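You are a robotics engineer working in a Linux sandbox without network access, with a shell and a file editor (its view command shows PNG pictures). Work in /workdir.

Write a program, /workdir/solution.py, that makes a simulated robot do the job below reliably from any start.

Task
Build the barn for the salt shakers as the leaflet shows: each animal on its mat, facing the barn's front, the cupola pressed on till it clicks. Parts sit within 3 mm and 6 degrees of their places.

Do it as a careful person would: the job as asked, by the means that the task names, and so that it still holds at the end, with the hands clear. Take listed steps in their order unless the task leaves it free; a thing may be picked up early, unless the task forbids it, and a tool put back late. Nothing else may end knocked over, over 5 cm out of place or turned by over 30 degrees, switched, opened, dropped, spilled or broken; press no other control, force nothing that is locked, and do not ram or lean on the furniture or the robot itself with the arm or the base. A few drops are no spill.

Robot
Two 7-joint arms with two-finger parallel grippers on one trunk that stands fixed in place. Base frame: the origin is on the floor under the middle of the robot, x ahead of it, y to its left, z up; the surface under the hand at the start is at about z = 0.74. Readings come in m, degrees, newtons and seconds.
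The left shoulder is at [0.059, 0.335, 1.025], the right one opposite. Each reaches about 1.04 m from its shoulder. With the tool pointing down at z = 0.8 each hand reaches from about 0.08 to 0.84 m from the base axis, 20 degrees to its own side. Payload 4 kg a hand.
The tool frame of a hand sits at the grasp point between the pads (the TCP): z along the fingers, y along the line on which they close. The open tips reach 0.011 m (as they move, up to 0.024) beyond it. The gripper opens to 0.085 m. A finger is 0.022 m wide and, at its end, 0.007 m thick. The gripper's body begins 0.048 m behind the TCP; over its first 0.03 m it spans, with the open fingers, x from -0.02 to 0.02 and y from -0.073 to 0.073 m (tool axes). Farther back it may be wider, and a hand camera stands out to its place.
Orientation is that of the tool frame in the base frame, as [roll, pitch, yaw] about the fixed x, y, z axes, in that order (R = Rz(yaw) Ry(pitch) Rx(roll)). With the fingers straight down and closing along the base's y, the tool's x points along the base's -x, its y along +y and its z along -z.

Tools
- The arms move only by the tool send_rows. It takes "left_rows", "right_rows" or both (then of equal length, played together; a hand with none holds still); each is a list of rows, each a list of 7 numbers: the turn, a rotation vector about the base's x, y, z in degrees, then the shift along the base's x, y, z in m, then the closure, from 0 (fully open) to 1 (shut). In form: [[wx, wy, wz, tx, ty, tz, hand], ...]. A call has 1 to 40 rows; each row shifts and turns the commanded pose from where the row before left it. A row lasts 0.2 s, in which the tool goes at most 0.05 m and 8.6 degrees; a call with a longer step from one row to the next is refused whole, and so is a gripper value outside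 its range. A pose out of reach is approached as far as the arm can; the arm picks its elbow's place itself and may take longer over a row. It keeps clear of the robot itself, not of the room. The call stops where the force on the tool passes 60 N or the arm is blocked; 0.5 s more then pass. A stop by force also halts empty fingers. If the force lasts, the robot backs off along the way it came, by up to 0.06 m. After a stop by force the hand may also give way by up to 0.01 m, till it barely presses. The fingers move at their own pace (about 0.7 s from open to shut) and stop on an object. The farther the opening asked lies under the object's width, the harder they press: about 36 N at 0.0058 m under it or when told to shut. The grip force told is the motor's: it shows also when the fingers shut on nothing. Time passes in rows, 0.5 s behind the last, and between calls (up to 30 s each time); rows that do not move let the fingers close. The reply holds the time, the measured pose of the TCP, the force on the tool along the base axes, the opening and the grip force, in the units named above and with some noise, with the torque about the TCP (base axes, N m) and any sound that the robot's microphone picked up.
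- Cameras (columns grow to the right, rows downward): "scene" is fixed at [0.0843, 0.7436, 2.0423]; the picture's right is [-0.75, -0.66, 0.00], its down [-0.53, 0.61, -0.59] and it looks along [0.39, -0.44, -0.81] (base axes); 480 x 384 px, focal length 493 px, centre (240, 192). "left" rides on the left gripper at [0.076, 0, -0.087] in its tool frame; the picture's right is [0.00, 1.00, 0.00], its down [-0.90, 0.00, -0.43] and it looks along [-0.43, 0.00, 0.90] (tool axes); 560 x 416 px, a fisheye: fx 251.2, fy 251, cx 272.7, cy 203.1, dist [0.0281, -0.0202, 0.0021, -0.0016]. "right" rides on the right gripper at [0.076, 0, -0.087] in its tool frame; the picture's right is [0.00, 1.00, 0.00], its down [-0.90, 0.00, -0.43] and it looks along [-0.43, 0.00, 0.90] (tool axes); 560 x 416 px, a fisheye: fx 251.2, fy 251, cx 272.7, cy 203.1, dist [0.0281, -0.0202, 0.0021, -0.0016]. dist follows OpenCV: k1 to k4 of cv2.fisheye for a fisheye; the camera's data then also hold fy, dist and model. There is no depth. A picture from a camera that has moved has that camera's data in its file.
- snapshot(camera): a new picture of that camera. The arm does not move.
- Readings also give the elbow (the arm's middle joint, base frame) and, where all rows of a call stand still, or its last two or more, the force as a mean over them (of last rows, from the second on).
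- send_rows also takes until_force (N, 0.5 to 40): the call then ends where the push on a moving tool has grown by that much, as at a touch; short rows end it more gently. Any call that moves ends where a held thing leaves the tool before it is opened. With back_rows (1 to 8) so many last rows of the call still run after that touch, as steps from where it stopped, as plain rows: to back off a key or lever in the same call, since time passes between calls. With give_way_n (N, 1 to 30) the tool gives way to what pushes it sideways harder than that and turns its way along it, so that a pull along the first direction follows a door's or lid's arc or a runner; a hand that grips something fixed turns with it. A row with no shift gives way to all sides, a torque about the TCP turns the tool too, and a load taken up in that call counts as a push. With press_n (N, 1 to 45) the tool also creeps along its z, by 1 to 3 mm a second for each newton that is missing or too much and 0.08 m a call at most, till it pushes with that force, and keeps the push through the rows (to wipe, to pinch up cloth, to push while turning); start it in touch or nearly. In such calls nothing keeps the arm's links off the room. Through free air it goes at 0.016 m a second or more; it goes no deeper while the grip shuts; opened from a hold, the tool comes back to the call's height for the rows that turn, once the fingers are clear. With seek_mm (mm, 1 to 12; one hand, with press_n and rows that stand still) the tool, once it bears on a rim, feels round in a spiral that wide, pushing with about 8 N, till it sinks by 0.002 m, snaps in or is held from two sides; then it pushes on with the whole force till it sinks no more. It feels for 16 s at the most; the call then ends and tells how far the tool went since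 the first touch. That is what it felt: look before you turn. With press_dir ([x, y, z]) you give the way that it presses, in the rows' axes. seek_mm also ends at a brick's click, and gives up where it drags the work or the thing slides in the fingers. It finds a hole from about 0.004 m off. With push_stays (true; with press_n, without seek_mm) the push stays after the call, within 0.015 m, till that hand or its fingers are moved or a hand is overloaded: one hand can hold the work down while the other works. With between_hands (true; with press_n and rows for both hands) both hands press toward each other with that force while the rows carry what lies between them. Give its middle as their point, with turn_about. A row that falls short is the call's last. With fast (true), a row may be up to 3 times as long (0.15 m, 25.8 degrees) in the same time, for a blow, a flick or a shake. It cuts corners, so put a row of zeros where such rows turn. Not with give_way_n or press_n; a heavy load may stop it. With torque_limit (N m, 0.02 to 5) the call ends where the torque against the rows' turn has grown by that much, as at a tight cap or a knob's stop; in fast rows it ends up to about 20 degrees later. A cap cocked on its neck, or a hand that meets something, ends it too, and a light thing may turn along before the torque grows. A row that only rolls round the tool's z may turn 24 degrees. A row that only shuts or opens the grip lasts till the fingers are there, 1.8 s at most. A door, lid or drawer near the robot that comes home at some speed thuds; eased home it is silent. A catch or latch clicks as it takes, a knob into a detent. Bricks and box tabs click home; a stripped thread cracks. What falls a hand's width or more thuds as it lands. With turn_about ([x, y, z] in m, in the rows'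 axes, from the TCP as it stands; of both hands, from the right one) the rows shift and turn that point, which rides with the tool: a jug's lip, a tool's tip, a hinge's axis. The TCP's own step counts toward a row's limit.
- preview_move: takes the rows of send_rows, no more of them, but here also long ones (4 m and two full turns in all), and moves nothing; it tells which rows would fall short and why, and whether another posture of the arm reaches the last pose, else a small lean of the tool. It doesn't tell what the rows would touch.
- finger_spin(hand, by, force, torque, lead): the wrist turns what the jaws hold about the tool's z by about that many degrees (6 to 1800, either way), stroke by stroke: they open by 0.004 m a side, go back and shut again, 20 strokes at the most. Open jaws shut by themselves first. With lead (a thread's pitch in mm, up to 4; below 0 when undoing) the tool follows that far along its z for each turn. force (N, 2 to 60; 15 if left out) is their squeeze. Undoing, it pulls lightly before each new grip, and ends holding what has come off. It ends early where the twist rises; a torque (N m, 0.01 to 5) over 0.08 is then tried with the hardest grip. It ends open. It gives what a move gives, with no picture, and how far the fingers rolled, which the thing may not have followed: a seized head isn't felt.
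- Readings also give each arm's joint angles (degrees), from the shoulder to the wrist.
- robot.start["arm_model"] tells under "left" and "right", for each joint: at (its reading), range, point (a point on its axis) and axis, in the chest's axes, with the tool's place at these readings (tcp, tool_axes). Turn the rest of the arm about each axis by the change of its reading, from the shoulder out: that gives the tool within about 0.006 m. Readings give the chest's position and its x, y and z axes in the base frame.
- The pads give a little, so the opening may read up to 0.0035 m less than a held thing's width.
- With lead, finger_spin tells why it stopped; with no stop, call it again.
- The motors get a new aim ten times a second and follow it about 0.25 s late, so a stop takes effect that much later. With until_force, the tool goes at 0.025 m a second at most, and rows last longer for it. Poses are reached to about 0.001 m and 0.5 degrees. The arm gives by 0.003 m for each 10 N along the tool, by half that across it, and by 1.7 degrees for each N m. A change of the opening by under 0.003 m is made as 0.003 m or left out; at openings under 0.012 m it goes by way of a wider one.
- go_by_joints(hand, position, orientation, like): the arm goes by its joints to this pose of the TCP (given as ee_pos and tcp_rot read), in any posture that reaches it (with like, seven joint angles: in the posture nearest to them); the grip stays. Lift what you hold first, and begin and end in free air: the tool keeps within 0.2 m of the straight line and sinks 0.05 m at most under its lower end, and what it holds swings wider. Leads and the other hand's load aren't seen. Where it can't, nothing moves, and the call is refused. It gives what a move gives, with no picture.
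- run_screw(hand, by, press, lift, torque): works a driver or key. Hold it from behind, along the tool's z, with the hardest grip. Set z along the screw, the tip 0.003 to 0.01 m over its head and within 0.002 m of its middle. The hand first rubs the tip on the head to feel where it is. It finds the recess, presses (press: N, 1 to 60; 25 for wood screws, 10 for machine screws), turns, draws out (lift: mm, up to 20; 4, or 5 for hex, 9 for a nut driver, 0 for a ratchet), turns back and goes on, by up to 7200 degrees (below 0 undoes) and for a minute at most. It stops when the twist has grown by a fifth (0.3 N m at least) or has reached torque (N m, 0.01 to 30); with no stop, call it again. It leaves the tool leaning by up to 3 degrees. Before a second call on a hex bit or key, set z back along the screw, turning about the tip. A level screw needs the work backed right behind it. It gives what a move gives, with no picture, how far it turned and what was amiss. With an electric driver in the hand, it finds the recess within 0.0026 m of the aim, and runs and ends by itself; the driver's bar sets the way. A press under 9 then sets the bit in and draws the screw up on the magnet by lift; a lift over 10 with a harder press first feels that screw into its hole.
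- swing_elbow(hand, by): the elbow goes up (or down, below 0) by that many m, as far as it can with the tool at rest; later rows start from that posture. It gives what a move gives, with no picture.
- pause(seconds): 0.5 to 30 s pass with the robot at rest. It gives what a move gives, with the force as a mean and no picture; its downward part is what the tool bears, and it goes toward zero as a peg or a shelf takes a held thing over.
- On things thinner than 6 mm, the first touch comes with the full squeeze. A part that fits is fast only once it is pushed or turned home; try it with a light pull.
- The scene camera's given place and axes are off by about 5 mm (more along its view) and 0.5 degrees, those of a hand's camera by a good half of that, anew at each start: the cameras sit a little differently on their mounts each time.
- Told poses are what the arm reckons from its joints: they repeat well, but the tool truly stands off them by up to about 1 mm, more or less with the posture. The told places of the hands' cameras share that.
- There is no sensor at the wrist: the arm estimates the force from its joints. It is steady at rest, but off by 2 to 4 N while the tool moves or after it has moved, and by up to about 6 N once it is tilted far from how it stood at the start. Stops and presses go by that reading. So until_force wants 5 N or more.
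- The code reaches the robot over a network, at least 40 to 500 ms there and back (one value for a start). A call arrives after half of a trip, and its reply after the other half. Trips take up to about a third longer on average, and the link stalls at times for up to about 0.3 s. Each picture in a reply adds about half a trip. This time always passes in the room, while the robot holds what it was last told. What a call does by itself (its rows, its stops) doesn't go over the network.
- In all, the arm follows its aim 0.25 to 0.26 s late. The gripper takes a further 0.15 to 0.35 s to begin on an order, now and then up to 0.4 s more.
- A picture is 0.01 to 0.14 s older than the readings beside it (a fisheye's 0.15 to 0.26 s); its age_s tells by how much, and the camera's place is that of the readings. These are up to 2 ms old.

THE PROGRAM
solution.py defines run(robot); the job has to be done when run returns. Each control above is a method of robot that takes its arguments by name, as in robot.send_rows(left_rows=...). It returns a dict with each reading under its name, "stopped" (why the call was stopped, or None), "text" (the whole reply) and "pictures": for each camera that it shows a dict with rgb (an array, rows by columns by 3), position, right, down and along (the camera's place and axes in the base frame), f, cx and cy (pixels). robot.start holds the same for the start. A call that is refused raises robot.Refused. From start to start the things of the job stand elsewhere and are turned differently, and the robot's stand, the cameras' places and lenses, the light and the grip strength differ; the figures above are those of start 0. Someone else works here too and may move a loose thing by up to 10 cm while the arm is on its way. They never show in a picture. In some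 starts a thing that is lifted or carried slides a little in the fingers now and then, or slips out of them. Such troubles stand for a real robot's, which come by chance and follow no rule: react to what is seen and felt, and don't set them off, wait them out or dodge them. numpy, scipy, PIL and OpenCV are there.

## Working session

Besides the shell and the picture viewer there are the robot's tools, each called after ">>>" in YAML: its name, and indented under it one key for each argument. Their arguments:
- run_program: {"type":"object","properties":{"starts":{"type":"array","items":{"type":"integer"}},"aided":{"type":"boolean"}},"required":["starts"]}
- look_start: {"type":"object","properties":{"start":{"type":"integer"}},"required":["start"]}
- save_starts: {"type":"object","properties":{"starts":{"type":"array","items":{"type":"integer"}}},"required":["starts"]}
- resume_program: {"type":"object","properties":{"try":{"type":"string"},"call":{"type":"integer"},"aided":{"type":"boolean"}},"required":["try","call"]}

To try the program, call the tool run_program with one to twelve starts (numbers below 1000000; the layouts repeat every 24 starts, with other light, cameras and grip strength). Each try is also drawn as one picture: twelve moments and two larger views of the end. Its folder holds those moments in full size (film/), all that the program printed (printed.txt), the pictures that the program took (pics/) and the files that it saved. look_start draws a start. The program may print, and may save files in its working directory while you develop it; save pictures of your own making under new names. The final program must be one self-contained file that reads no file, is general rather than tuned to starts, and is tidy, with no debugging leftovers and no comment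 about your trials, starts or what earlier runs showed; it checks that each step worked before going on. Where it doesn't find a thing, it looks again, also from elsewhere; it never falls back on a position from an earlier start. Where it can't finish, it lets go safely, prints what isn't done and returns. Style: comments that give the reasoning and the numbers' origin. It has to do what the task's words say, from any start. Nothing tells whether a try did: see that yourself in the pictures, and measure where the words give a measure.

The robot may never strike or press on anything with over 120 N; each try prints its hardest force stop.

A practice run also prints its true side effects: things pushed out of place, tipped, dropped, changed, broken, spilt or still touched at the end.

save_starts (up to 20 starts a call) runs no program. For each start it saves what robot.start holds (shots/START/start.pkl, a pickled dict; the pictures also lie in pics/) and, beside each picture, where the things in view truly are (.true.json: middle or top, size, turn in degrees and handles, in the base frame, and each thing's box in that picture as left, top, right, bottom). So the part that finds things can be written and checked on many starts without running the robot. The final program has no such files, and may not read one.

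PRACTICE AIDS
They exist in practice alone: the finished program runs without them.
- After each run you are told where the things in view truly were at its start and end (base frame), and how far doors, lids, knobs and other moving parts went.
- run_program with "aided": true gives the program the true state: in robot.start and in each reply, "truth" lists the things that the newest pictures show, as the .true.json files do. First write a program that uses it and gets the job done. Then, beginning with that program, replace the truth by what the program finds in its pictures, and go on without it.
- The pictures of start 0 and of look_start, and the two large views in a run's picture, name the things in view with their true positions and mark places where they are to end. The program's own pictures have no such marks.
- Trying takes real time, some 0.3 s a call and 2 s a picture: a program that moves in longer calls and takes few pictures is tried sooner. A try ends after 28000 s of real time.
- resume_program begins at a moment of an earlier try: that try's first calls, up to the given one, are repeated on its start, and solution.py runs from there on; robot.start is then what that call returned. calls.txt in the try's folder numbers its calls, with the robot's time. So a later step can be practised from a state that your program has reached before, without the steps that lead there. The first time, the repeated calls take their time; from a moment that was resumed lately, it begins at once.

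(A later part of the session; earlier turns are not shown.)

```bash
cd /workdir; cat src/a_geometry.py src/b_shapes.py
```

```text
import collections
import contextlib
import functools
import itertools
import math

import cv2
import numpy as np
from scipy import fft
from scipy.spatial import ConvexHull
from scipy.spatial.transform import Rotation

# ----------------------------------------------------------------------------
# Poses and solids. All lengths are mm and all angles degrees; a pose is a 4x4.
# ----------------------------------------------------------------------------


def pose(x=0.0, y=0.0, z=0.0, yaw=0.0, pitch=0.0, roll=0.0):
    (ca, sa), (cb, sb), (cc, sc) = ((math.cos(a), math.sin(a)) for a in map(math.radians, (yaw, pitch, roll)))
    return np.array([[ca * cb, ca * sb * sc - sa * cc, ca * sb * cc + sa * sc, x],
                     [sa * cb, sa * sb * sc + ca * cc, sa * sb * cc - ca * sc, y],
                     [-sb, cb * sc, cb * cc, z], [0, 0, 0, 1]])


def frame(origin, axes):
    T = np.eye(4)
    T[:3, :3], T[:3, 3] = axes, origin
    return T


def inv(T):
    return frame(-T[:3, :3].T @ T[:3, 3], T[:3, :3].T)


def apply(T, points):
    return np.asarray(points, float) @ T[:3, :3].T + T[:3, 3]


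def shifted(T, by):
    return frame(T[:3, 3] + by, T[:3, :3])


def raised(T, by):
    return shifted(T, (0, 0, by))


def spin(rotvec):
    return cv2.Rodrigues(np.radians(np.array(rotvec, float)))[0]


def turn_between(A, B):
    """The rotation vector, in the outer axes, that turns pose A into pose B."""
    return Rotation.from_matrix(B[:3, :3] @ A[:3, :3].T).as_rotvec(degrees=True)


def apart(A, B):
    """Distance and angle between two poses."""
    return norm(B[:3, 3] - A[:3, 3]), norm(turn_between(A, B))


def heading(T):
    return math.degrees(math.atan2(T[1, 0], T[0, 0]))


def wrap(angle):
    return (angle + 180) % 360 - 180


def norm(v):
    return float(np.linalg.norm(v))


def unit(v):
    return np.asarray(v, float) / norm(v)


def angle(u, v):
    return math.degrees(math.acos(min(max(unit(u) @ unit(v), -1), 1)))


def between(A, B, step, turn):
    """Poses from after A up to B on the straight way, at most a step and a turn apart."""
    count = max(1, *np.ceil(np.divide(apart(A, B), (step, turn))))
    shift, rotvec = B[:3, 3] - A[:3, 3], turn_between(A, B)
    return [frame(A[:3, 3] + t * shift, spin(t * rotvec) @ A[:3, :3]) for t in np.arange(1, count + 1) / count]


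class Hull:
    """A convex solid with flat faces. As paint it only recolours what it encloses."""

    def __init__(self, points, colour, paint=False):
        hull = ConvexHull(points)
        planes = np.unique(hull.equations.round(5), axis=0)
        self.normals, self.offsets = planes[:, :3], -planes[:, 3]
        self.corners = hull.points[hull.vertices]
        self.triangles = hull.points[hull.simplices]
        self.colour, self.paint = np.float32(colour), paint

    def outside(self, points):
        """How far the points are outside (a lower bound); negative inside."""
        return (self.normals @ points.T - self.offsets[:, None]).max(0)

    def skin(self, step):
        """Points all over the surface, about a step apart."""
        points = []
        for a, b, c in self.triangles:
            n = int(max(norm(b - a), norm(c - a), norm(c - b)) / step) + 1
            i, j = np.tril_indices(n + 1)
            points.append(a + np.outer(i, b - a) / n + np.outer(j, c - b) / n)
        return np.concatenate(points)

    def cast(self, eye, x, y):
        """Inverse depth (0 for a miss) and normal of what the rays (x, y, 1) of a
        pinhole at the pose `eye` hit. A plane's inverse depth is linear in x and y."""
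        gaps = self.offsets - self.normals @ eye[:3, 3]
        front = gaps < 0
        if not front.any():
            return None
        k = np.float32(self.normals @ eye[:3, :3] / np.where(gaps == 0, 1e-6, gaps)[:, None])[:, :, None, None]
        planes = k[:, 0] * x + (k[:, 1] * y + k[:, 2])
        entries = planes[front]
        near = entries.min(0)
        hit = near > planes[~front].max(0, initial=0)
        return near * hit, lambda where: self.normals[front][entries[:, where].argmin(0)]


class Egg:
    """An ellipsoid, turned about its centre by roll, pitch and yaw."""

    def __init__(self, centre, radii, colour, roll=0, pitch=0, yaw=0, paint=False):
        self.centre, self.radii = np.array(centre, float), np.array(radii, float)
        self.axes = pose(yaw=yaw, pitch=pitch, roll=roll)[:3, :3]
        self.squash = (self.axes / self.radii).T        # maps it onto the unit ball
        self.corners = self.centre + np.array(list(itertools.product(*zip(-self.radii, self.radii)))) @ self.axes.T
        self.colour, self.paint = np.float32(colour), paint

    def outside(self, points):
        q = (points - self.centre) @ self.squash.T
        size = np.linalg.norm(q, axis=-1) + 1e-9
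        return size * (size - 1) / (np.linalg.norm(q / self.radii, axis=-1) + 1e-9)

    def skin(self, step):
        n = int(13 * (self.radii.max() / step) ** 2) + 12
        z = np.linspace(-1, 1, n)
        turn, r = 2.39996 * np.arange(n), np.sqrt(1 - z * z)       # the golden angle spreads them evenly
        return self.centre + (np.c_[r * np.cos(turn), r * np.sin(turn), z] * self.radii) @ self.axes.T

    def cast(self, eye, x, y):
        start = self.squash @ (eye[:3, 3] - self.centre)
        far = start @ start - 1
        if far <= 0:
            return None
        rays = [m[0] * x + (m[1] * y + m[2]) for m in self.squash @ eye[:3, :3]]
        along = -sum(s * r for s, r in zip(start, rays))
        root = along * along - far * sum(r * r for r in rays)
        near = np.float32((along + np.sqrt(np.abs(root))) / far * ((root > 0) & (along > 0)))

        def normal(where):
            n = (start + np.stack([r[where] for r in rays], -1) / near[where][:, None]) @ self.squash
            return n / np.linalg.norm(n, axis=1, keepdims=True)
        return near, normal


def box(x, y, z, colour, paint=False):
    """A box; each extent is a (low, high) pair, or a full size about zero."""
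    return Hull(list(itertools.product(*[(-e / 2, e / 2) if np.isscalar(e) else e for e in (x, y, z)])), colour, paint)


def around(middle, size):
    return middle - size / 2, middle + size / 2


def plate(outline, thickness, colour, paint=False):
    """An (x, z) outline given a thickness along y."""
    sides = (-thickness / 2, thickness / 2) if np.isscalar(thickness) else thickness
    return Hull([(x, y, z) for x, z in outline for y in sides], colour, paint)


def mirrored(outline):
    return list(outline) + [(-x, z) for x, z in outline]


def lathe(profile, colour, x=0, y=0, sides=24, paint=False):
    """A round solid about an upright axis, from (radius, z) pairs."""
    turns = np.arange(sides) * 2 * np.pi / sides
    grow = 2 / (1 + math.cos(math.pi / sides))      # so that the polygon has the circle's mean width
    return Hull([(x + grow * r * math.cos(a), y + grow * r * math.sin(a), z) for r, z in profile for a in turns],
                colour, paint)


class Shape:
    """A rigid thing made of solids."""

    def __init__(self, *solids, shaded=True):
        self.solids, self.shaded = solids, shaded
        self.matter = [s for s in solids if not s.paint]
        corners = np.concatenate([s.corners for s in self.matter])
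        self.low, self.high = corners.min(0), corners.max(0)
        self.corners = np.array(list(itertools.product(*zip(self.low, self.high))))
        self.middle, self.radius = (self.low + self.high) / 2, norm(self.high - self.low) / 2
        self.lows, self.highs = (np.array([end(s.corners, axis=0) for s in self.matter]) for end in (np.min, np.max))
        self.skins = {}

    def outside(self, points):
        return np.min([s.outside(points) for s in self.matter], axis=0)

    def nearest(self, points, limit):
        """The least distance of any of the points, if that is under the limit."""
        far = max(limit, 0)
        for axis in (2, 1, 0):
            points = points[np.abs(points[:, axis] - self.middle[axis]) < self.high[axis] - self.middle[axis] + far]
            if not len(points):
                return limit
        near = np.all((self.lows < points.max(0) + far) & (self.highs > points.min(0) - far), axis=1)
        return min((self.matter[index].outside(points).min() for index in np.flatnonzero(near)), default=limit)

    def skin(self, step):
        """Points all over the surface. The corners come first, so that thinning out keeps them."""
        if step not in self.skins:
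            points = np.concatenate([s.corners for s in self.matter] + [s.skin(step) for s in self.matter])
            points = points[np.abs(self.outside(points)) < 0.5]
            self.skins[step] = points[np.unique(np.round(points / (0.6 * step)), axis=0, return_index=True)[1]]
        return self.skins[step]


class Room:
    """Things, as (shape, pose), to keep clear of."""

    def __init__(self, things):
        self.things = [(shape, inv(T)) for shape, T in things]
        corners = np.array([apply(T, shape.corners) for shape, T in things]).reshape(-1, 8, 3)
        self.low, self.high = corners.min(1), corners.max(1)

    def gaps(self, things, limit):
        """The distance, up to a limit, of each pair that may be nearer than that; below 0 where they overlap."""
        far = max(limit, 0)
        for shape, T in things:
            corners = apply(T, shape.corners)
            for index in np.flatnonzero(np.all((self.low < corners.max(0) + far) & (self.high > corners.min(0) - far), axis=1)):
                other, back = self.things[index]
                skin = shape.skin(12 if limit >= 15 else max(2.5, round(shape.radius / 25)))
                yield other.nearest(apply(back @ T, skin), limit)

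    def gap(self, things, limit):
        return min([limit, *self.gaps(things, limit)])

    def clears(self, things, gap):
        return all(found >= gap for found in self.gaps(things, gap))


# ----------------------------------------------------------------------------
# The kit, measured with the hand cameras.
# ----------------------------------------------------------------------------

TABLE_Z = 740
TABLE_GREY = (170, 170, 170)
TABLE = Shape(box(4000, 4000, (-200, 0), TABLE_GREY)), pose(z=TABLE_Z)
GREEN, YELLOW, RED, TRIM = (80, 115, 62), (195, 160, 70), (145, 50, 45), (225, 215, 200)
WOOD, BOARD, SLATE, BLACK, GOLD = (200, 160, 108), (148, 118, 88), (79, 81, 87), (40, 40, 40), (210, 172, 80)

TAB = 10
STALL, SIDE, MAT_Y, BACK_Y, GATE_Y = 83.2, 124.7, 4.5, 46, -39.5


def slot(x, y, length, width, top, colour):
    return box(around(x, length), around(y, width), around(top, 1), colour, paint=True)


def mat(x, y, top, colour):
    return Egg((x, y, top), (22, 22, 0.5), colour, paint=True)


def pair(centre, radii, colour, roll=0, pitch=0, yaw=0, paint=False):
    """An ellipsoid and its mirror image in the plane x = 0."""
    return [Egg(np.multiply(centre, (side, 1, 1)), radii, colour, roll, side * pitch, side * yaw, paint) for side in (-1, 1)]


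def ball(centre, radius, colour):
    return Egg(centre, (radius,) * 3, colour)


def tab(x, width, thickness, colour):
    return box(around(x, width), thickness, (-TAB, 0), colour)


def bar(a, b, width, thickness, colour=TRIM):
    """A strip of trim from a to b (x, z), on both faces of a plate."""
    side = unit((a[1] - b[1], b[0] - a[0])) * width / 2
    return plate([np.add(end, sign * side) for end in (a, b) for sign in (-1, 1)], thickness + 1, colour, paint=True)


def framed(x, width, low, high, strip, thickness, crossed):
    inner = around(x, width - 2 * strip), (low + strip, high - strip)
    (x0, x1), (z0, z1) = inner
    bars = [((x0, z0), (x1, z1)), ((x0, z1), (x1, z0))] if crossed else [((x, z0), (x, z1))]
    return [box(around(x, width), thickness + 1, (low, high), TRIM, paint=True),
            box(inner[0], thickness + 1, inner[1], RED, paint=True), *(bar(a, b, strip, thickness) for a, b in bars)]


PIT = (30, 40, 26)
BASE = Shape(box(296, 132, (-20, 0), GREEN),
             *(slot(x, BACK_Y, 31, 9, 0, PIT) for x in (-STALL, STALL)),
             *(slot(x, MAT_Y, 9, 41, 0, PIT) for x in (-SIDE, -STALL / 2, STALL / 2, SIDE)),
             *(slot(x, GATE_Y, 31, 7, 0, PIT) for x in (-STALL, 0, STALL)),
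             *(mat(x, MAT_Y, 0, YELLOW) for x in (-STALL, 0, STALL)))

WALL_HIGH = 89
BACK_WALL = Shape(box(256.5, 8, (0, WALL_HIGH), RED), *(tab(x, 30, 8, RED) for x in (-STALL, STALL)),
                  *(s for x in (-STALL, 0, STALL) for s in framed(x, 36, 43.5, 77, 3.5, 8, crossed=False)))
END_WALL = Shape(box(72, 8, (0, WALL_HIGH), RED), tab(0, 40, 8, RED), box(24, 8, (WALL_HIGH, WALL_HIGH + 8), RED),
                 *framed(0, 69.5, 1, 88, 5.2, 8, crossed=True))
DIVIDER = Shape(box(72, 8, (0, 50), WOOD), tab(0, 40, 8, WOOD))
GATE = Shape(box(67.6, 6, (0, 28), RED), tab(0, 30, 6, RED), *framed(0, 65.5, 1, 27, 3.5, 6, crossed=True))
GABLE = Shape(plate(mirrored([(95, 0), (95, 19), (69, 78.7), (0, 108.5)]), 6, RED),
              *(tab(x, 30, 6, RED) for x in (-50, 50)), *framed(0, 32, 57.7, 89.2, 3.7, 6, crossed=True))
RAIL = Shape(box(170, 6, (0, 5), TRIM), box(170, 6, (16, 22), TRIM), *(tab(x, 30, 6, TRIM) for x in (-50, 50)),
             *(box(around(x, 6), 5, (0, 20), TRIM) for x in np.linspace(-81, 81, 9)))
LOFT_THICK, LOFT_MAT, LOFT_SLOT_Y, EAVE_X = 10, 40, 38, 105.5
KNOT = (70, 55, 40)
LOFT = Shape(box(277, 102, (-LOFT_THICK, 0), WOOD), box(10, 40, (0, 29), WOOD),
             *(s for side in (-1, 1) for s in (
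                 slot(side * SIDE, 0, 9, 25, 0, KNOT), slot(side * EAVE_X, 0, 9, 61, 0, KNOT),
                 slot(side * 50, LOFT_SLOT_Y, 31, 7, 0, KNOT), slot(side * 50, -LOFT_SLOT_Y, 31, 7, 0, KNOT),
                 mat(side * LOFT_MAT, 0, 0, YELLOW))))


def gambrel(thickness, y, colour):
    eave, knee, ridge = np.array([(114, 10), (78.7, 89), (0, 123.4)])
    inner = [corner - thickness * np.array(way) for corner, way in ((eave, (1.08, 0)), (knee, (0.66, 0.8)), (ridge, (0, 1.08)))]
    return [plate(np.multiply(outline, (side, 1)), y, colour) for side in (-1, 1)
            for outline in ([eave, knee, *inner[:2]], [knee, ridge, *inner[1:]])]


PLINTH = 140
ROOF = Shape(*gambrel(5, 93, SLATE), *gambrel(7.5, (-48.6, -46.5), TRIM), *gambrel(7.5, (46.5, 48.6), TRIM),
             *(box(around(x, 16), 94, (0, 13), TRIM) for x in (-EAVE_X, EAVE_X)),
             *(box(around(x, 8), 60, (-TAB, 0), WOOD) for x in (-EAVE_X, EAVE_X)),
             box(32, 32, (110, PLINTH), TRIM), lathe([(5, 130), (5, 147), (4, 149)], BOARD))
RACK_HOLE = 118.5
RACK = Shape(box(270, 290, (-16, 0), BOARD), slot(RACK_HOLE, 0, 7.7, 7.7, 0, BLACK))
RACK_PLACES = {"back wall": (0, 125), "gable": (0, 75), "left end wall": (-55, 25), "right end wall": (55, 25),
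               "left divider": (-55, -25), "right divider": (55, -25),
               "left gate": (-98, -75), "middle gate": (0, -75), "right gate": (98, -75), "rail": (0, -125)}


def legs(x, y, radius, high, colour):
    return [lathe([(radius, 0), (radius, high)], colour, i * x, j * y, sides=8) for i in (-1, 1) for j in (-1, 1)]


def eyes(x, y, z):
    return pair((x, y, z), (1.5, 1.5, 1.5), BLACK)


def holes(y, z, colour):
    return Egg((0, y, z), (4.2, 0.8, 2), np.multiply(colour, 0.55), paint=True)


# An animal's origin lies under the middle of its body, and it faces its own -y, as the barn does.
HIDE, SPOT, PINK, BROWN, DARK_BROWN = (215, 212, 205), (70, 68, 68), (196, 135, 142), (112, 84, 64), (85, 66, 52)
ORANGE, FUR = (172, 105, 55), (122, 122, 125)
COW = Shape(Egg((0, 0, 30.2), (12.9, 18, 13), HIDE), ball((0, -16.5, 46.9), 10.4, HIDE), *legs(8.6, 9.6, 3.8, 22, (140, 135, 120)),
            *pair((13.4, -14.7, 50.8), (4.9, 1.8, 2.7), HIDE), *pair((5.5, -15.7, 58.8), (1.4, 1.4, 5.4), (205, 192, 162), pitch=27),
            Egg((0, -25.7, 44.3), (6.5, 3.7, 4.6), PINK), *eyes(5.1, -24.6, 51.6), ball((0, -20.6, 34.3), 3.1, RED),
            Egg((0, 18.8, 25.7), (1.3, 1.3, 8.7), (140, 135, 120)), holes(2.7, 42.5, HIDE),
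            *(Egg(at, radii, SPOT, paint=True) for at, radii in (((2.2, 13.5, 36.9), (6.3, 3.5, 7)), ((-9.6, 8.1, 25.4), (3.5,) * 3),
                                                                 ((-7.9, -12.4, 24.4), (6,) * 3), ((9.1, -11.1, 35.3), (6,) * 3))))
PIG = Shape(Egg((0, 0, 22.8), (15, 18.4, 13.8), PINK), Egg((0, -16.1, 25.8), (10.4, 9.3, 10.8), PINK),
            *legs(8.2, 10.5, 3.8, 15, (155, 110, 105)), *pair((7.5, -15.9, 36.4), (3.6, 1.9, 5.2), PINK, roll=20, pitch=23),
            Egg((0, -25, 22.8), (6.4, 3.4, 5), (195, 150, 145)), *eyes(5.2, -23.6, 30.5),
            Egg((0, 19.5, 28.5), (1.2, 3.6, 3.9), PINK), holes(3.7, 36, PINK))
RABBIT = Shape(Egg((0, 0, 17.9), (14.8, 17.4, 15.7), FUR), lathe([(10.2, 0), (10.2, 5)], FUR, sides=16),
               Egg((0, -14.3, 35.6), (10.3, 11.6, 9.7), FUR), *pair((5, -8, 57.2), (3.5, 2.8, 16.5), FUR, roll=-15, pitch=7.4),
               *pair((13, 3.6, 12), (4.8, 10.3, 9.1), FUR), *pair((7.3, -16.9, 4), (4.6, 7.5, 3.7), FUR),
               ball((0, -25.8, 34.2), 1.8, PINK), *eyes(7.3, -21.2, 38.9), ball((0, 16.7, 12.2), 5.1, (180, 178, 170)),
               Egg((0, -10.9, 26.9), (9.8, 9.8, 2), YELLOW, roll=11), holes(3.3, 33.3, FUR))
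HEN = Shape(Egg((0, 0, 18.8), (16.2, 19.7, 16.3), ORANGE), lathe([(10, 0), (10, 5)], ORANGE, sides=16),
            Egg((0, -11.4, 37.5), (8.3, 8.3, 15.7), ORANGE, roll=-6.7), Egg((0, -12.8, 54.6), (7.9, 8.8, 7.8), ORANGE),
            Egg((0, -23, 53.3), (2, 4.1, 2), YELLOW), *eyes(6.5, -17.4, 56.2), Egg((0, -20.5, 47), (1.8, 2.3, 4.2), RED),
            *(Egg((0, y, z), (1.6, 3.1, 4.4), RED) for y, z in ((-17.4, 62.7), (-12.9, 63.8), (-8.3, 62.8))),
            *pair((16.3, 2.7, 22.1), (3, 13.3, 8.4), (100, 74, 55)), Egg((0, 16.6, 38.3), (2.8, 4.5, 13), ORANGE, roll=-17),
            *pair((6.4, 17.1, 34.5), (2.6, 4.2, 11.3), ORANGE, roll=-16, pitch=13), holes(3, 34.8, ORANGE))
OWL = Shape(lathe([(10, 0), (16.5, 9.5), (18.8, 20.3), (17.8, 34.7), (17.1, 51.8), (14.2, 58.4), (6.6, 64), (0, 64.6)], BROWN, sides=20),
            *pair((7.7, -15.6, 50), (7.6, 2.3, 7.6), TRIM), *pair((8, -17.2, 50), (4.3, 1.5, 4.3), ORANGE),
            *pair((7.6, -18.4, 49.8), (2.3, 1, 2.3), BLACK), Egg((0, -18.5, 42.8), (2, 2, 4.7), BLACK),
            *pair((11.5, -2.7, 65.1), (2.5, 2.4, 6.5), BROWN, pitch=23.4), *pair((17.7, 2.5, 27.4), (2.5, 10.8, 16.6), DARK_BROWN),
            *pair((5.3, -14.8, 2.1), (4.1, 5.2, 2.1), ORANGE), Egg((0, -14.3, 20.5), (12, 8, 12.5), TRIM, paint=True),
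            holes(0, 64.6, BROWN))
CUPOLA_HIGH = 33
CUPOLA = Shape(lathe([(12.8, 0), (12.8, 22)], (125, 45, 40)), lathe([(16, 22), (16, 24.2), (6.3, CUPOLA_HIGH)], SLATE),
               Egg((0, 0, CUPOLA_HIGH), (4.8, 4.8, 0.5), (30, 30, 30), paint=True))
# The vane's origin is under its collar; its arrow points along its own x.
ARROW_Z, BRASS = 20.6, (145, 115, 58)
VANE = Shape(lathe([(1.4, -12.4), (2.7, -9), (2.7, ARROW_Z - 3)], BRASS, sides=12), lathe([(6, 0), (6, 2.5)], BRASS, sides=16),
             *(plate([(x, ARROW_Z + side * z) for x, z in outline for side in (-1, 1)], 3, GOLD) for outline in
               ([(-26, 8), (-17, 8), (-13, 3)], [(-15, 3), (15, 3)], [(12, 8), (26.2, 0)])))


def leaflet(high):
    """The leaflet up to a height, with its sheet in the plane y = 0 and its pictures as blots."""
    blots = [(-163, 215, 35, 11), (-79, 228, 28, 12), (-82, 202, 35, 11), (0, 210, 34, 18), (81, 216, 32, 19), (163, 214, 40, 28),
             (-162, 126, 32, 19), (-81, 127, 34, 25), (0, 124, 28, 27), (81, 118, 38, 25), (163, 126, 32, 28),
             (-161, 38, 25, 29), (-81, 48, 7, 9), (-80, 12, 34, 10), (0, 10, 22, 10), (81, 38, 32, 30), (163, 43, 41, 18)]
    stand = Hull([(x, y, z) for x in (-170, 170) for y, z in ((3, 0), (3, high), (0.43 * high, 0.25 * high))], TABLE_GREY)
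    return Shape(box(424, (0, 3), (0, high), (235, 228, 215)), stand,
                 *(Egg((x, 0, z), (rx, 1, rz), (125, 105, 88), paint=True) for x, z, rx, rz in blots))


ANIMALS = {"cow": COW, "pig": PIG, "rabbit": RABBIT, "hen": HEN, "owl": OWL}
SHAPES = {"base": BASE, "back wall": BACK_WALL, "gable": GABLE, "rail": RAIL, "rack": RACK, "loft": LOFT, "roof": ROOF,
          "cupola": CUPOLA, "vane": VANE, "leaflet": leaflet(300), **ANIMALS,
          **dict.fromkeys(("left end wall", "right end wall"), END_WALL),
          **dict.fromkeys(("left divider", "right divider"), DIVIDER),
          **dict.fromkeys(("left gate", "middle gate", "right gate"), GATE)}


# ----------------------------------------------------------------------------
# The gripper, in its tool frame. It is drawn to hide what it hides, and its
# outline in its own camera's picture tells how that camera sits on its mount.
# ----------------------------------------------------------------------------

OPEN = 85.2
MOUNT = pose(76.4, 0, -87, pitch=-25.5) @ pose(yaw=90)     # the camera as the data sheet has it


def tip_rise(width):
    """How much farther than when open the fingers reach: they swing on links of 57.5 mm."""
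    return math.sqrt(57.5 ** 2 - (37 + (width - OPEN) / 2) ** 2) - 44


def tip_reach(width):
    return 11 + tip_rise(width)


@functools.lru_cache(maxsize=None)
def gripper(width):
    swing = np.array([(width - OPEN) / 2, tip_rise(width)])
    turn = math.atan2(37, 44) - math.atan2(*(swing + (37, 44)))
    root, crank = np.array([13.2, -77.5]), np.array([30.6, -83.5])
    inner, outer = swing + (50.2, -33.5), swing + (68.2, -40)
    knee = crank + spin((0, 0, math.degrees(turn)))[:2, :2] @ (31.5, -4.1)
    ring = np.array([(math.cos(a), math.sin(a)) for a in np.arange(16) * math.pi / 8])

    def link(a, b, radius):
        return np.r_[a + radius * ring, b + radius * ring]

    # Each piece: its half thickness along x and its (y, z) outline.
    pieces = [(7.1, swing + [(48, -35), (56, -35), (56, 4.6), (48, 4.6)]),
              (9.2, swing + [(50, -29.3), (68, -35.8), (68, -41.9), (46, -41.9)]),
              (12.15, link(inner, 0.6 * inner + 0.4 * root, 5.75)),
              (17.3, link(0.63 * inner + 0.37 * root, root, 5.95)),
              (12, link(outer, knee, 5.95)), (11, link(knee, crank, 6.5)),
              (8, [(0, -49.4), (8.2, -47.2), (15.95, -47.2), (15.95, -60), (0, -60)]),
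              (10.9, [(0, -51.3), (15.95, -51.3), (20.15, -53.45), (26, -60), (0, -60)]),
              (7.7, [(0, -58), (20, -58), (32, -66), (44.6, -85), (0, -90)])]
    pad = np.add(mirrored([(10.9, -26.1), (10.9, 8.05), (7.9, 11.1)]), (0, swing[1]))
    pads = [plate(pad, side * (swing[0] + np.array([42.65, 49.25])), BLACK) for side in (-1, 1)]
    rest = [Hull([(x, side * y, z) for x in (-half, half) for y, z in outline], BLACK)
            for half, outline in pieces for side in (-1, 1)]
    return Shape(*pads, *rest, shaded=False)


# What lies behind the gripper: the wrist, the gripper's housing, and the camera on its bracket.
SHELL = (205, 205, 205)
WRIST = Shape(lathe([(46, -355), (46, -140)], SHELL, sides=12), lathe([(38, -142), (38, -84)], BLACK, sides=12),
              box((-58, 0), 44, (-120, -79), BLACK), box((60, 102), 40, (-125, -78), BLACK), box((30, 62), 30, (-125, -95), BLACK))
UPPER_ARM, FOREARM, WRIST_BACK = 420, 315, 311      # shoulder to elbow to wrist to TCP, from the arm's model
LINKS = [Shape(lathe([(52, -45), (52, length + 45)], SHELL, sides=10)) for length in (UPPER_ARM, FOREARM)]
```

```bash
cd /workdir; cat src/c_vision.py src/d_search.py
```

```text
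# ----------------------------------------------------------------------------
# Vision: draw the shapes where they are thought to be, and move them until the
# drawing's edges lie on the picture's. Edges are taken relative to the colours
# around them, so that neither exposure nor colour cast changes them.
# ----------------------------------------------------------------------------

FISHEYE_REACH = 1.10    # rad off the axis at which the fisheye's round frame begins


class Picture:
    """A hand camera's picture, with the true pose of the camera and what rode on the hand."""

    def __init__(self, data, camera, riders, blur=0.8):
        self.rgb = np.float32(data["rgb"])
        self.lens = {key: data[key] for key in ("f", "fy", "cx", "cy", "dist")}
        self.camera, self.riders, self.blur = camera, riders, blur

    def pixels(self, rays):
        """Where rays (in the camera's axes) meet the picture, and whether they do."""
        lens = self.lens
        off = np.hypot(rays[..., 0], rays[..., 1]) + 1e-9
        theta = np.arctan2(off, rays[..., 2])
        bent = theta * np.polyval([*lens["dist"][::-1], 1], theta * theta) / off
        u, v = lens["f"] * bent * rays[..., 0] + lens["cx"] - 0.5, lens["fy"] * bent * rays[..., 1] + lens["cy"] - 0.5
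        height, width = self.rgb.shape[:2]
        inside = (theta < FISHEYE_REACH) & (u > 1) & (v > 1) & (u < width - 2) & (v < height - 2)
        return np.float32(u), np.float32(v), inside

    def shows(self, points):
        return self.pixels(apply(inv(self.camera), points))[2]

    def move(self, by):
        """Take the picture to have been made from a slightly different pose."""
        self.camera, self.riders = by @ self.camera, [(shape, by @ T) for shape, T in self.riders]


class View:
    """A pinhole camera with square pixels of `pitch` rad; pixel (0, 0) looks along (left, top, 1)."""

    def __init__(self, eye, pitch, left, top, width, height):
        self.eye, self.pitch, self.left, self.top = eye, pitch, left, top
        self.width, self.height = width, height
        self.x = np.float32(left + pitch * np.arange(width))[None, :]
        self.y = np.float32(top + pitch * np.arange(height))[:, None]

    def finer(self, times):
        inset = self.pitch * (1 - 1 / times) / 2
        return View(self.eye, self.pitch / times, self.left - inset, self.top - inset,
                    self.width * times, self.height * times)

    def rays(self):
        return np.dstack(np.broadcast_arrays(self.x, self.y, np.float32(1)))

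    def window(self, points):
        """Rows and columns that cover points given in the view's axes, or None."""
        depth = points[:, 2]
        if depth.max() <= 1:
            return None
        if depth.min() <= 1:
            return slice(0, self.height), slice(0, self.width)
        at = (points[:, :2] / depth[:, None] - (self.left, self.top)) / self.pitch
        (c0, r0), (c1, r1) = np.maximum(at.min(0), 0), np.minimum(at.max(0) + 1, (self.width, self.height))
        return (slice(int(r0), int(r1)), slice(int(c0), int(c1))) if int(c0) < int(c1) and int(r0) < int(r1) else None

    def take(self, picture):
        """The picture as this view would have taken it, and where it has any."""
        u, v, inside = picture.pixels(self.rays() @ np.float32(self.eye[:3, :3].T @ picture.camera[:3, :3]))
        shrink = self.pitch * picture.lens["f"]
        rgb = cv2.GaussianBlur(picture.rgb, (0, 0), 0.35 * shrink) if shrink > 1.5 else picture.rgb
        return cv2.remap(rgb, u, v, cv2.INTER_CUBIC, borderMode=cv2.BORDER_REPLICATE), inside


def aimed(origin, target):
    """A camera pose that looks at the target, with the world's up at the picture's top."""
    along = unit(target - origin)
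    right = unit(np.cross(along + (1e-4, 0, 0), (0, 0, 1)))
    right = unit(right - along * (right @ along))
    return frame(origin, np.c_[right, np.cross(along, right), along])


def draw(view, things):
    """Colour, inverse depth and index (-1 for bare table) of the (shape, pose) things."""
    size = view.height, view.width
    colour, light = np.empty((*size, 3), np.float32), np.ones(size, np.float32)
    colour[:] = TABLE_GREY
    near, owner = np.zeros(size, np.float32), np.full(size, -1, np.int16)
    for index, (shape, T) in enumerate(things):
        eye = inv(T) @ view.eye
        seen = inv(eye)
        if view.window(apply(seen, shape.corners)) is None:
            continue
        for solid in shape.solids:
            window = view.window(apply(seen, solid.corners))
            if window is None:
                continue
            x, y = view.x[:, window[1]], view.y[window[0]]
            if solid.paint:
                rows, columns = np.nonzero(owner[window] == index)
                points = np.c_[x[0, columns], y[rows, 0], np.ones(len(rows))] / near[window][rows, columns, None]
                inside = solid.outside(apply(eye, points)) < 0
                colour[window][rows[inside], columns[inside]] = solid.colour
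                continue
            hit = solid.cast(eye, x, y)
            if hit is not None:
                ahead = hit[0] > near[window]
                near[window][ahead], owner[window][ahead], colour[window][ahead] = hit[0][ahead], index, solid.colour
                # The room is lit from above: in the pictures an upright face has 0.68 of a top's brightness.
                light[window][ahead] = 0.68 + 0.32 * (hit[1](ahead) @ T[2, :3]) if shape.shaded else 1
    return colour * light[..., None], near, owner


# Brightness and two colour differences. Colour counts more, since shadows leave it alone.
OPPONENTS = np.float32([[1 / 3, 1 / 3, 1 / 3], [1.2, -1.2, 0], [0.5, 0.5, -1]])


def slopes(image):
    return [cv2.Sobel(image, cv2.CV_32F, *order, scale=1 / 8) for order in ((1, 0), (0, 1))]


def edges(rgb, blur):
    """Six gradients a pixel, scaled so that any clear edge has about the same strength."""
    level = cv2.blur(cv2.blur(rgb, (21, 21)), (21, 21)) + 25       # the 25 keeps grain out of the blacks
    g = np.dstack([(s / level) @ OPPONENTS.T for s in slopes(cv2.GaussianBlur(rgb, (0, 0), blur))])
    return g / np.sqrt(cv2.GaussianBlur((g * g).sum(2), (0, 0), 2.5) + 0.025 ** 2)[..., None]


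def grown(mask, by):
    return cv2.dilate(np.uint8(mask), cv2.getStructuringElement(cv2.MORPH_ELLIPSE, (2 * by + 1,) * 2)) > 0


def framing(picture, things, coarseness):
    """A view that holds what a picture shows of some things, or None. Coarseness 1 keeps the picture's detail."""
    points = np.concatenate([apply(T, shape.skin(12)) for shape, T in things])
    points = points[picture.shows(points)]
    if len(points) < 4:
        return None
    origin = picture.camera[:3, 3]
    towards = points - origin
    eye = aimed(origin, origin + (towards / np.linalg.norm(towards, axis=1, keepdims=True)).mean(0))
    local = apply(inv(eye), points)
    flat = np.clip(local[:, :2] / np.maximum(local[:, 2:], 1), -1.6, 1.6)
    pitch = coarseness / picture.lens["f"]
    margin = 8 * pitch + 0.02
    low, span = flat.min(0) - margin, np.ptp(flat, axis=0) + 2 * margin
    pitch = max(pitch, coarseness * math.sqrt(span.prod() / 150000))
    return View(eye, pitch, *low, *(int(s / pitch) for s in span))


class Match:
    """The drawn edges of some things in one picture, as 3D points that can be moved over it."""

    CELL = 7    # px; within a cell the drawn and the seen edges are taken to differ by one factor

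    def __init__(self, picture, things, others, coarseness):
        self.count = 0
        view = self.view = framing(picture, things, coarseness)
        if view is None:
            return
        times = int(np.clip(math.sqrt(120000 / (view.width * view.height)), 1, 3))
        colour, near, owner = draw(view.finer(times), things + others + picture.riders)
        size = view.width, view.height
        own = (owner >= 0) & (owner < len(things))
        own_near = cv2.resize(cv2.dilate(near * own, np.ones((times, times), np.uint8)), size, interpolation=cv2.INTER_NEAREST_EXACT)
        other_near = cv2.resize(near * ~own, size, interpolation=cv2.INTER_NEAREST_EXACT)
        rgb, inside = view.take(picture)
        # An edge moves with the surface in front. Where that is another thing's, it tells nothing of ours.
        spread = cv2.dilate(own_near, cv2.getStructuringElement(cv2.MORPH_ELLIPSE, (7, 7)))
        usable = (spread > 0) & ~grown((other_near > 1.04 * spread) & (spread > 0) | ~inside, 3)
        self.rgb, self.drawn = rgb, cv2.resize(colour, size, interpolation=cv2.INTER_AREA)
        self.seen = edges(rgb, 0.8)
        drawn = edges(self.drawn, math.hypot(0.8, picture.blur / (view.pitch * picture.lens["f"])))
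        strength = cv2.GaussianBlur((drawn * drawn).sum(2), (0, 0), 1)
        rows, columns = np.nonzero(usable & (strength > 0.15))
        self.count = len(rows)
        if self.count == 0:
            return
        self.edges = drawn[rows, columns]
        self.slopes = np.stack([s[rows, columns] for s in slopes(drawn)], -1)
        self.points = apply(view.eye, view.rays()[rows, columns] / spread[rows, columns, None])
        self.cells = np.unique(rows // self.CELL * 10000 + columns // self.CELL, return_inverse=True)[1]

    def compare(self, move):
        """The seen edges under the points after a move, and the points in the view's axes."""
        view = self.view
        local = apply(inv(view.eye) @ move, self.points)
        at = np.float32((local[:, :2] / local[:, 2:] - (view.left, view.top)) / view.pitch)
        at = np.pad(at, ((0, -len(at) % 64), (0, 0))).reshape(-1, 64, 2)
        seen = [cv2.remap(self.seen[..., k:k + 3], at, None, cv2.INTER_CUBIC) for k in (0, 3)]
        return np.dstack(seen).reshape(-1, 6)[:self.count], local

    def step(self, move, pivot):
        """Gauss-Newton's matrix and right side for a further shift and turn in the axes of `pivot`."""
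        seen, local = self.compare(move)
        cells = self.cells
        both, drawn2, seen2 = (np.bincount(cells, (a * b).sum(1)) for a, b in
                               ((seen, self.edges), (self.edges, self.edges), (seen, seen)))
        gain = np.clip(both / drawn2, 0, 1.5)
        misfit = (seen2 - gain * both) / np.bincount(cells)
        weight = (1 / (0.1 + np.maximum(misfit, 0)))[cells]
        gain = gain[cells]
        pivot = inv(self.view.eye) @ pivot
        axes = pivot[:3, :3].T
        motion = np.concatenate([np.broadcast_to(axes, (self.count, 3, 3)),
                                 np.cross(axes, (local - pivot[:3, 3])[:, None]) * (math.pi / 180)], 1)
        flow = (motion[..., :2] - motion[..., 2:] * (local[:, :2] / local[:, 2:])[:, None]) \
            / (local[:, 2, None, None] * self.view.pitch)
        J = (self.slopes @ flow.transpose(0, 2, 1) * (gain * np.sqrt(weight))[:, None, None]).reshape(-1, 6)
        residual = ((seen - gain[:, None] * self.edges) * np.sqrt(weight)[:, None]).ravel()
        return J.T @ J, -J.T @ residual, (flow * flow).sum(2).mean(0) ** 0.5

    def sums(self, move):
        seen = self.compare(move)[0]
        return np.array([(seen * self.edges).sum(), (self.edges ** 2).sum(), (seen ** 2).sum()])


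class Fit:
    """What a fit found: the pose, how well its edges agree (-1 to 1), how many pixels
    took part, and the standard deviations (mm and degrees) that remain."""

    def __init__(self, T, score=0.0, count=0, doubt=np.full(6, np.inf)):
        self.pose, self.score, self.count, self.doubt = T, score, count, doubt


ON_TABLE = (30, 30, 0, 0, 0, 30)
SHARED_PIXELS = 60      # neighbouring pixels err together: this many count as one measurement


def fit(parts, guess, pictures, others=(), freedom=ON_TABLE, axes=np.eye(3), levels=(3, 1.7, 1)):
    """Refine the pose of a rigid group of (shape, pose in the group) from coarse to fine. `freedom` holds
    the standard deviations of the guess: shifts along and turns about `axes`, 0 for what is known."""
    free = np.flatnonzero(freedom)
    prior = 1 / np.array(freedom, float)[free] ** 2
    T, gone = guess, np.zeros(6)
    for coarseness in levels:
        things = [(shape, T @ place) for shape, place in parts]
        matches = [m for m in (Match(p, things, list(others), coarseness) for p in pictures) if m.count > 20]
        if not matches:
            return Fit(T)
        drawn_at = inv(T)
        for _ in range(12):
            steps = [m.step(T @ drawn_at, frame(T[:3, 3], axes)) for m in matches]
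            H = sum(s[0] for s in steps)[np.ix_(free, free)] / SHARED_PIXELS + np.diag(prior)
            delta = np.zeros(6)
            delta[free] = np.linalg.solve(H, sum(s[1] for s in steps)[free] / SHARED_PIXELS - prior * gone[free])
            pixels = max(norm(s[2] * delta) for s in steps)
            delta *= min(1, 1.5 / (pixels + 1e-9))
            gone += delta
            T = frame(T[:3, 3] + axes @ delta[:3], spin(axes @ delta[3:]) @ T[:3, :3])
            if pixels < 0.03:
                break
    both, drawn2, seen2 = sum(m.sums(T @ drawn_at) for m in matches)
    doubt = np.zeros(6)
    doubt[free] = np.sqrt(np.diag(np.linalg.inv(H)))
    return Fit(T, both / math.sqrt(drawn2 * seen2 + 1e-9), sum(m.count for m in matches), doubt)


# ----------------------------------------------------------------------------
# Search: slide drawings of a thing over a picture that has been bent into a
# view straight down. Such a view changes slowly with the thing's distance from
# the point under the camera and not at all with its bearing, so one set of
# drawings serves a whole ring of tiles.
# ----------------------------------------------------------------------------

TILE = 80       # px; a drawing takes the middle half, which leaves half a tile to slide over


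def overhead(origin, drop, grain, ahead, size):
    """A view straight down with pixels of `grain` mm at `drop` below, centred `ahead` along x."""
    half = grain * (size - 1) / 2
    return View(frame(origin, np.diag([1, -1, -1])), grain / drop, (ahead - half) / drop, -half / drop, size, size)


def spectrum(edge_image, weight):
    return fft.rfft2(np.dstack([edge_image, weight]).transpose(2, 0, 1))


def unexplained(picture, view, known):
    """The picture's edges in a view, less those that the known things account for."""
    rgb, inside = view.take(picture)
    colour, _, owner = draw(view, known + picture.riders)
    seen, drawn = edges(rgb, 1.0), edges(colour, 1.2)
    both, drawn2 = (cv2.GaussianBlur((e * drawn).sum(2), (0, 0), 1.5) for e in (seen, drawn))
    seen -= np.clip(both / (drawn2 + 0.02), 0, 1.5)[..., None] * drawn
    return seen * ~grown(~inside | (owner >= len(known)), 2)[..., None]


class Pattern:
    """The looks of a group of (shape, pose) parts in one way of resting on the table."""

    def __init__(self, parts, rest):
        corners = np.concatenate([apply(rest @ place, shape.corners) for shape, place in parts])
        self.middle = (corners.min(0) + corners.max(0)) / 2
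        self.radius = norm(np.ptp(corners, axis=0)) / 2
        self.parts, self.centred = parts, shifted(rest, -self.middle)
        self.grain = max(2.2, self.radius / 20)
        self.turns = 24 if self.radius < 60 else 40
        # Tiles lie half a tile apart, or closer for a thing so tall that its looks change quickly.
        self.stride = TILE // 2 if np.ptp(corners[:, 2]) < 200 else 6
        self.drawn = {}

    def drawings(self, drop, ahead):
        """Spectra of the group's edges and outline, turned step by step, `ahead` of a camera."""
        if (drop, ahead) in self.drawn:
            return self.drawn[drop, ahead]
        view = overhead((0, 0, drop), drop, self.grain, ahead, TILE).finer(2)
        spectra = []
        for yaw in np.arange(self.turns) * 360 / self.turns:
            T = pose(ahead, yaw=yaw) @ self.centred
            colour, _, owner = draw(view, [(shape, T @ place) for shape, place in self.parts])
            e = edges(cv2.resize(colour, (TILE, TILE), interpolation=cv2.INTER_AREA), 1.1)
            spectra.append(spectrum(e / norm(e), np.float32(grown(owner[::2, ::2] >= 0, 2))).conj())
        return self.drawn.setdefault((drop, ahead), np.complex64(spectra))

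    def sightings(self, picture, known, centre, reach):
        """(score, pose) of the best match in each tile of a picture within reach of a centre."""
        origin = picture.camera[:3, 3]
        drop, span = origin[2] - self.middle[2], self.grain * self.stride
        if drop < 60:
            return []
        # Look out to where the table is seen at 35 degrees.
        rings = int(min(1.4 * drop, norm(centre[:2] - origin[:2]) + reach) / span + 1.5)
        size = 2 * rings * self.stride + TILE
        seen = unexplained(picture, overhead(origin, drop, self.grain, 0, size), known)
        shifts = np.arange(-self.stride // 2, self.stride // 2 + 1)
        found = []
        for ring in range(rings):
            bearings = math.ceil(2 * math.pi * (ring + 0.3)) if ring else 1
            for bearing in np.arange(bearings) * 360 / bearings:
                tile = pose(*origin[:2], self.middle[2], bearing) @ pose(ring * span)
                if norm(tile[:2, 3] - centre[:2]) > reach + 0.7 * span or not picture.shows(tile[:3, 3]):
                    continue
                turn = tile[:2, :2].T          # the picture's rows run against y
                start = (size - 1) / 2 + turn @ (np.array([ring * self.stride, 0]) - (TILE - 1) / 2)
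                across, down = (cv2.warpAffine(seen[..., k:k + 3], np.c_[turn, start], (TILE, TILE),
                                               flags=cv2.INTER_LINEAR | cv2.WARP_INVERSE_MAP) for k in (0, 3))
                e = np.dstack([a * across + b * down for a, b in np.float32(turn.T)])
                product = spectrum(e, (e * e).sum(2)) * self.drawings(1.2 ** round(math.log(drop, 1.2)), ring * span)
                both, energy = (fft.irfft2(p)[:, shifts][:, :, shifts] for p in (product[:, :6].sum(1), product[:, 6]))
                score = both / np.sqrt(np.abs(energy) + 20)
                step, row, column = np.unravel_index(score.argmax(), score.shape)
                T = tile @ pose(self.grain * shifts[column], -self.grain * shifts[row], yaw=step * 360 / self.turns)
                if norm(T[:2, 3] - centre[:2]) < reach:
                    found.append((float(score.max()), T @ self.centred))
        return found


def candidates(parts, rests, pictures, known, centre, reach):
    """Likely poses, best first: a sighting counts more where another picture agrees with it."""
    found = []
    for rest in rests:
        pattern = Pattern(parts, rest)
        found += [(score, index, T) for index, picture in enumerate(pictures)
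                  for score, T in pattern.sightings(picture, known, centre, reach)]
    found = sorted(found, key=lambda f: -f[0])[:60]
    close = max(12, pattern.radius / 6)

    def backing(index, T):
        return max((s for s, i, U in found if i != index and norm(U[:3, 3] - T[:3, 3]) < close), default=0)
    kept = []
    for _, _, T in sorted(found, key=lambda f: -f[0] - 0.5 * backing(*f[1:])):
        if not any(np.all(np.less(apart(T, U), (close, 25))) for U in kept):
            kept.append(T)
    return kept


def presence(things, pictures, others):
    """How well (-1 to 1) the things account for what the others leave unexplained where they stand."""
    sums = np.zeros(3)
    for picture in pictures:
        view = framing(picture, things, 1.5)
        if view is None:
            continue
        rgb, inside = view.take(picture)
        (without, _, hider), (colour, _, owner) = (draw(view, picture.riders + others + more) for more in ([], things))
        seen, without, drawn = edges(rgb, 0.8), edges(without, 1.1), edges(colour, 1.1)
        change = ((drawn - without) ** 2).sum(2) > 0.05
        change &= ~grown(~inside | (owner >= 0) & (owner < len(picture.riders)), 2)
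        seen, drawn = (seen - 0.8 * without)[change], (drawn - without)[change]
        sums += (seen * drawn).sum(), (seen * seen).sum(), (drawn * drawn).sum()
    # The 25 is the strength of a few mm of edge: a scrap that happens to fit proves nothing.
    return sums[0] / math.sqrt((sums[1] + 25) * (sums[2] + 25))
```

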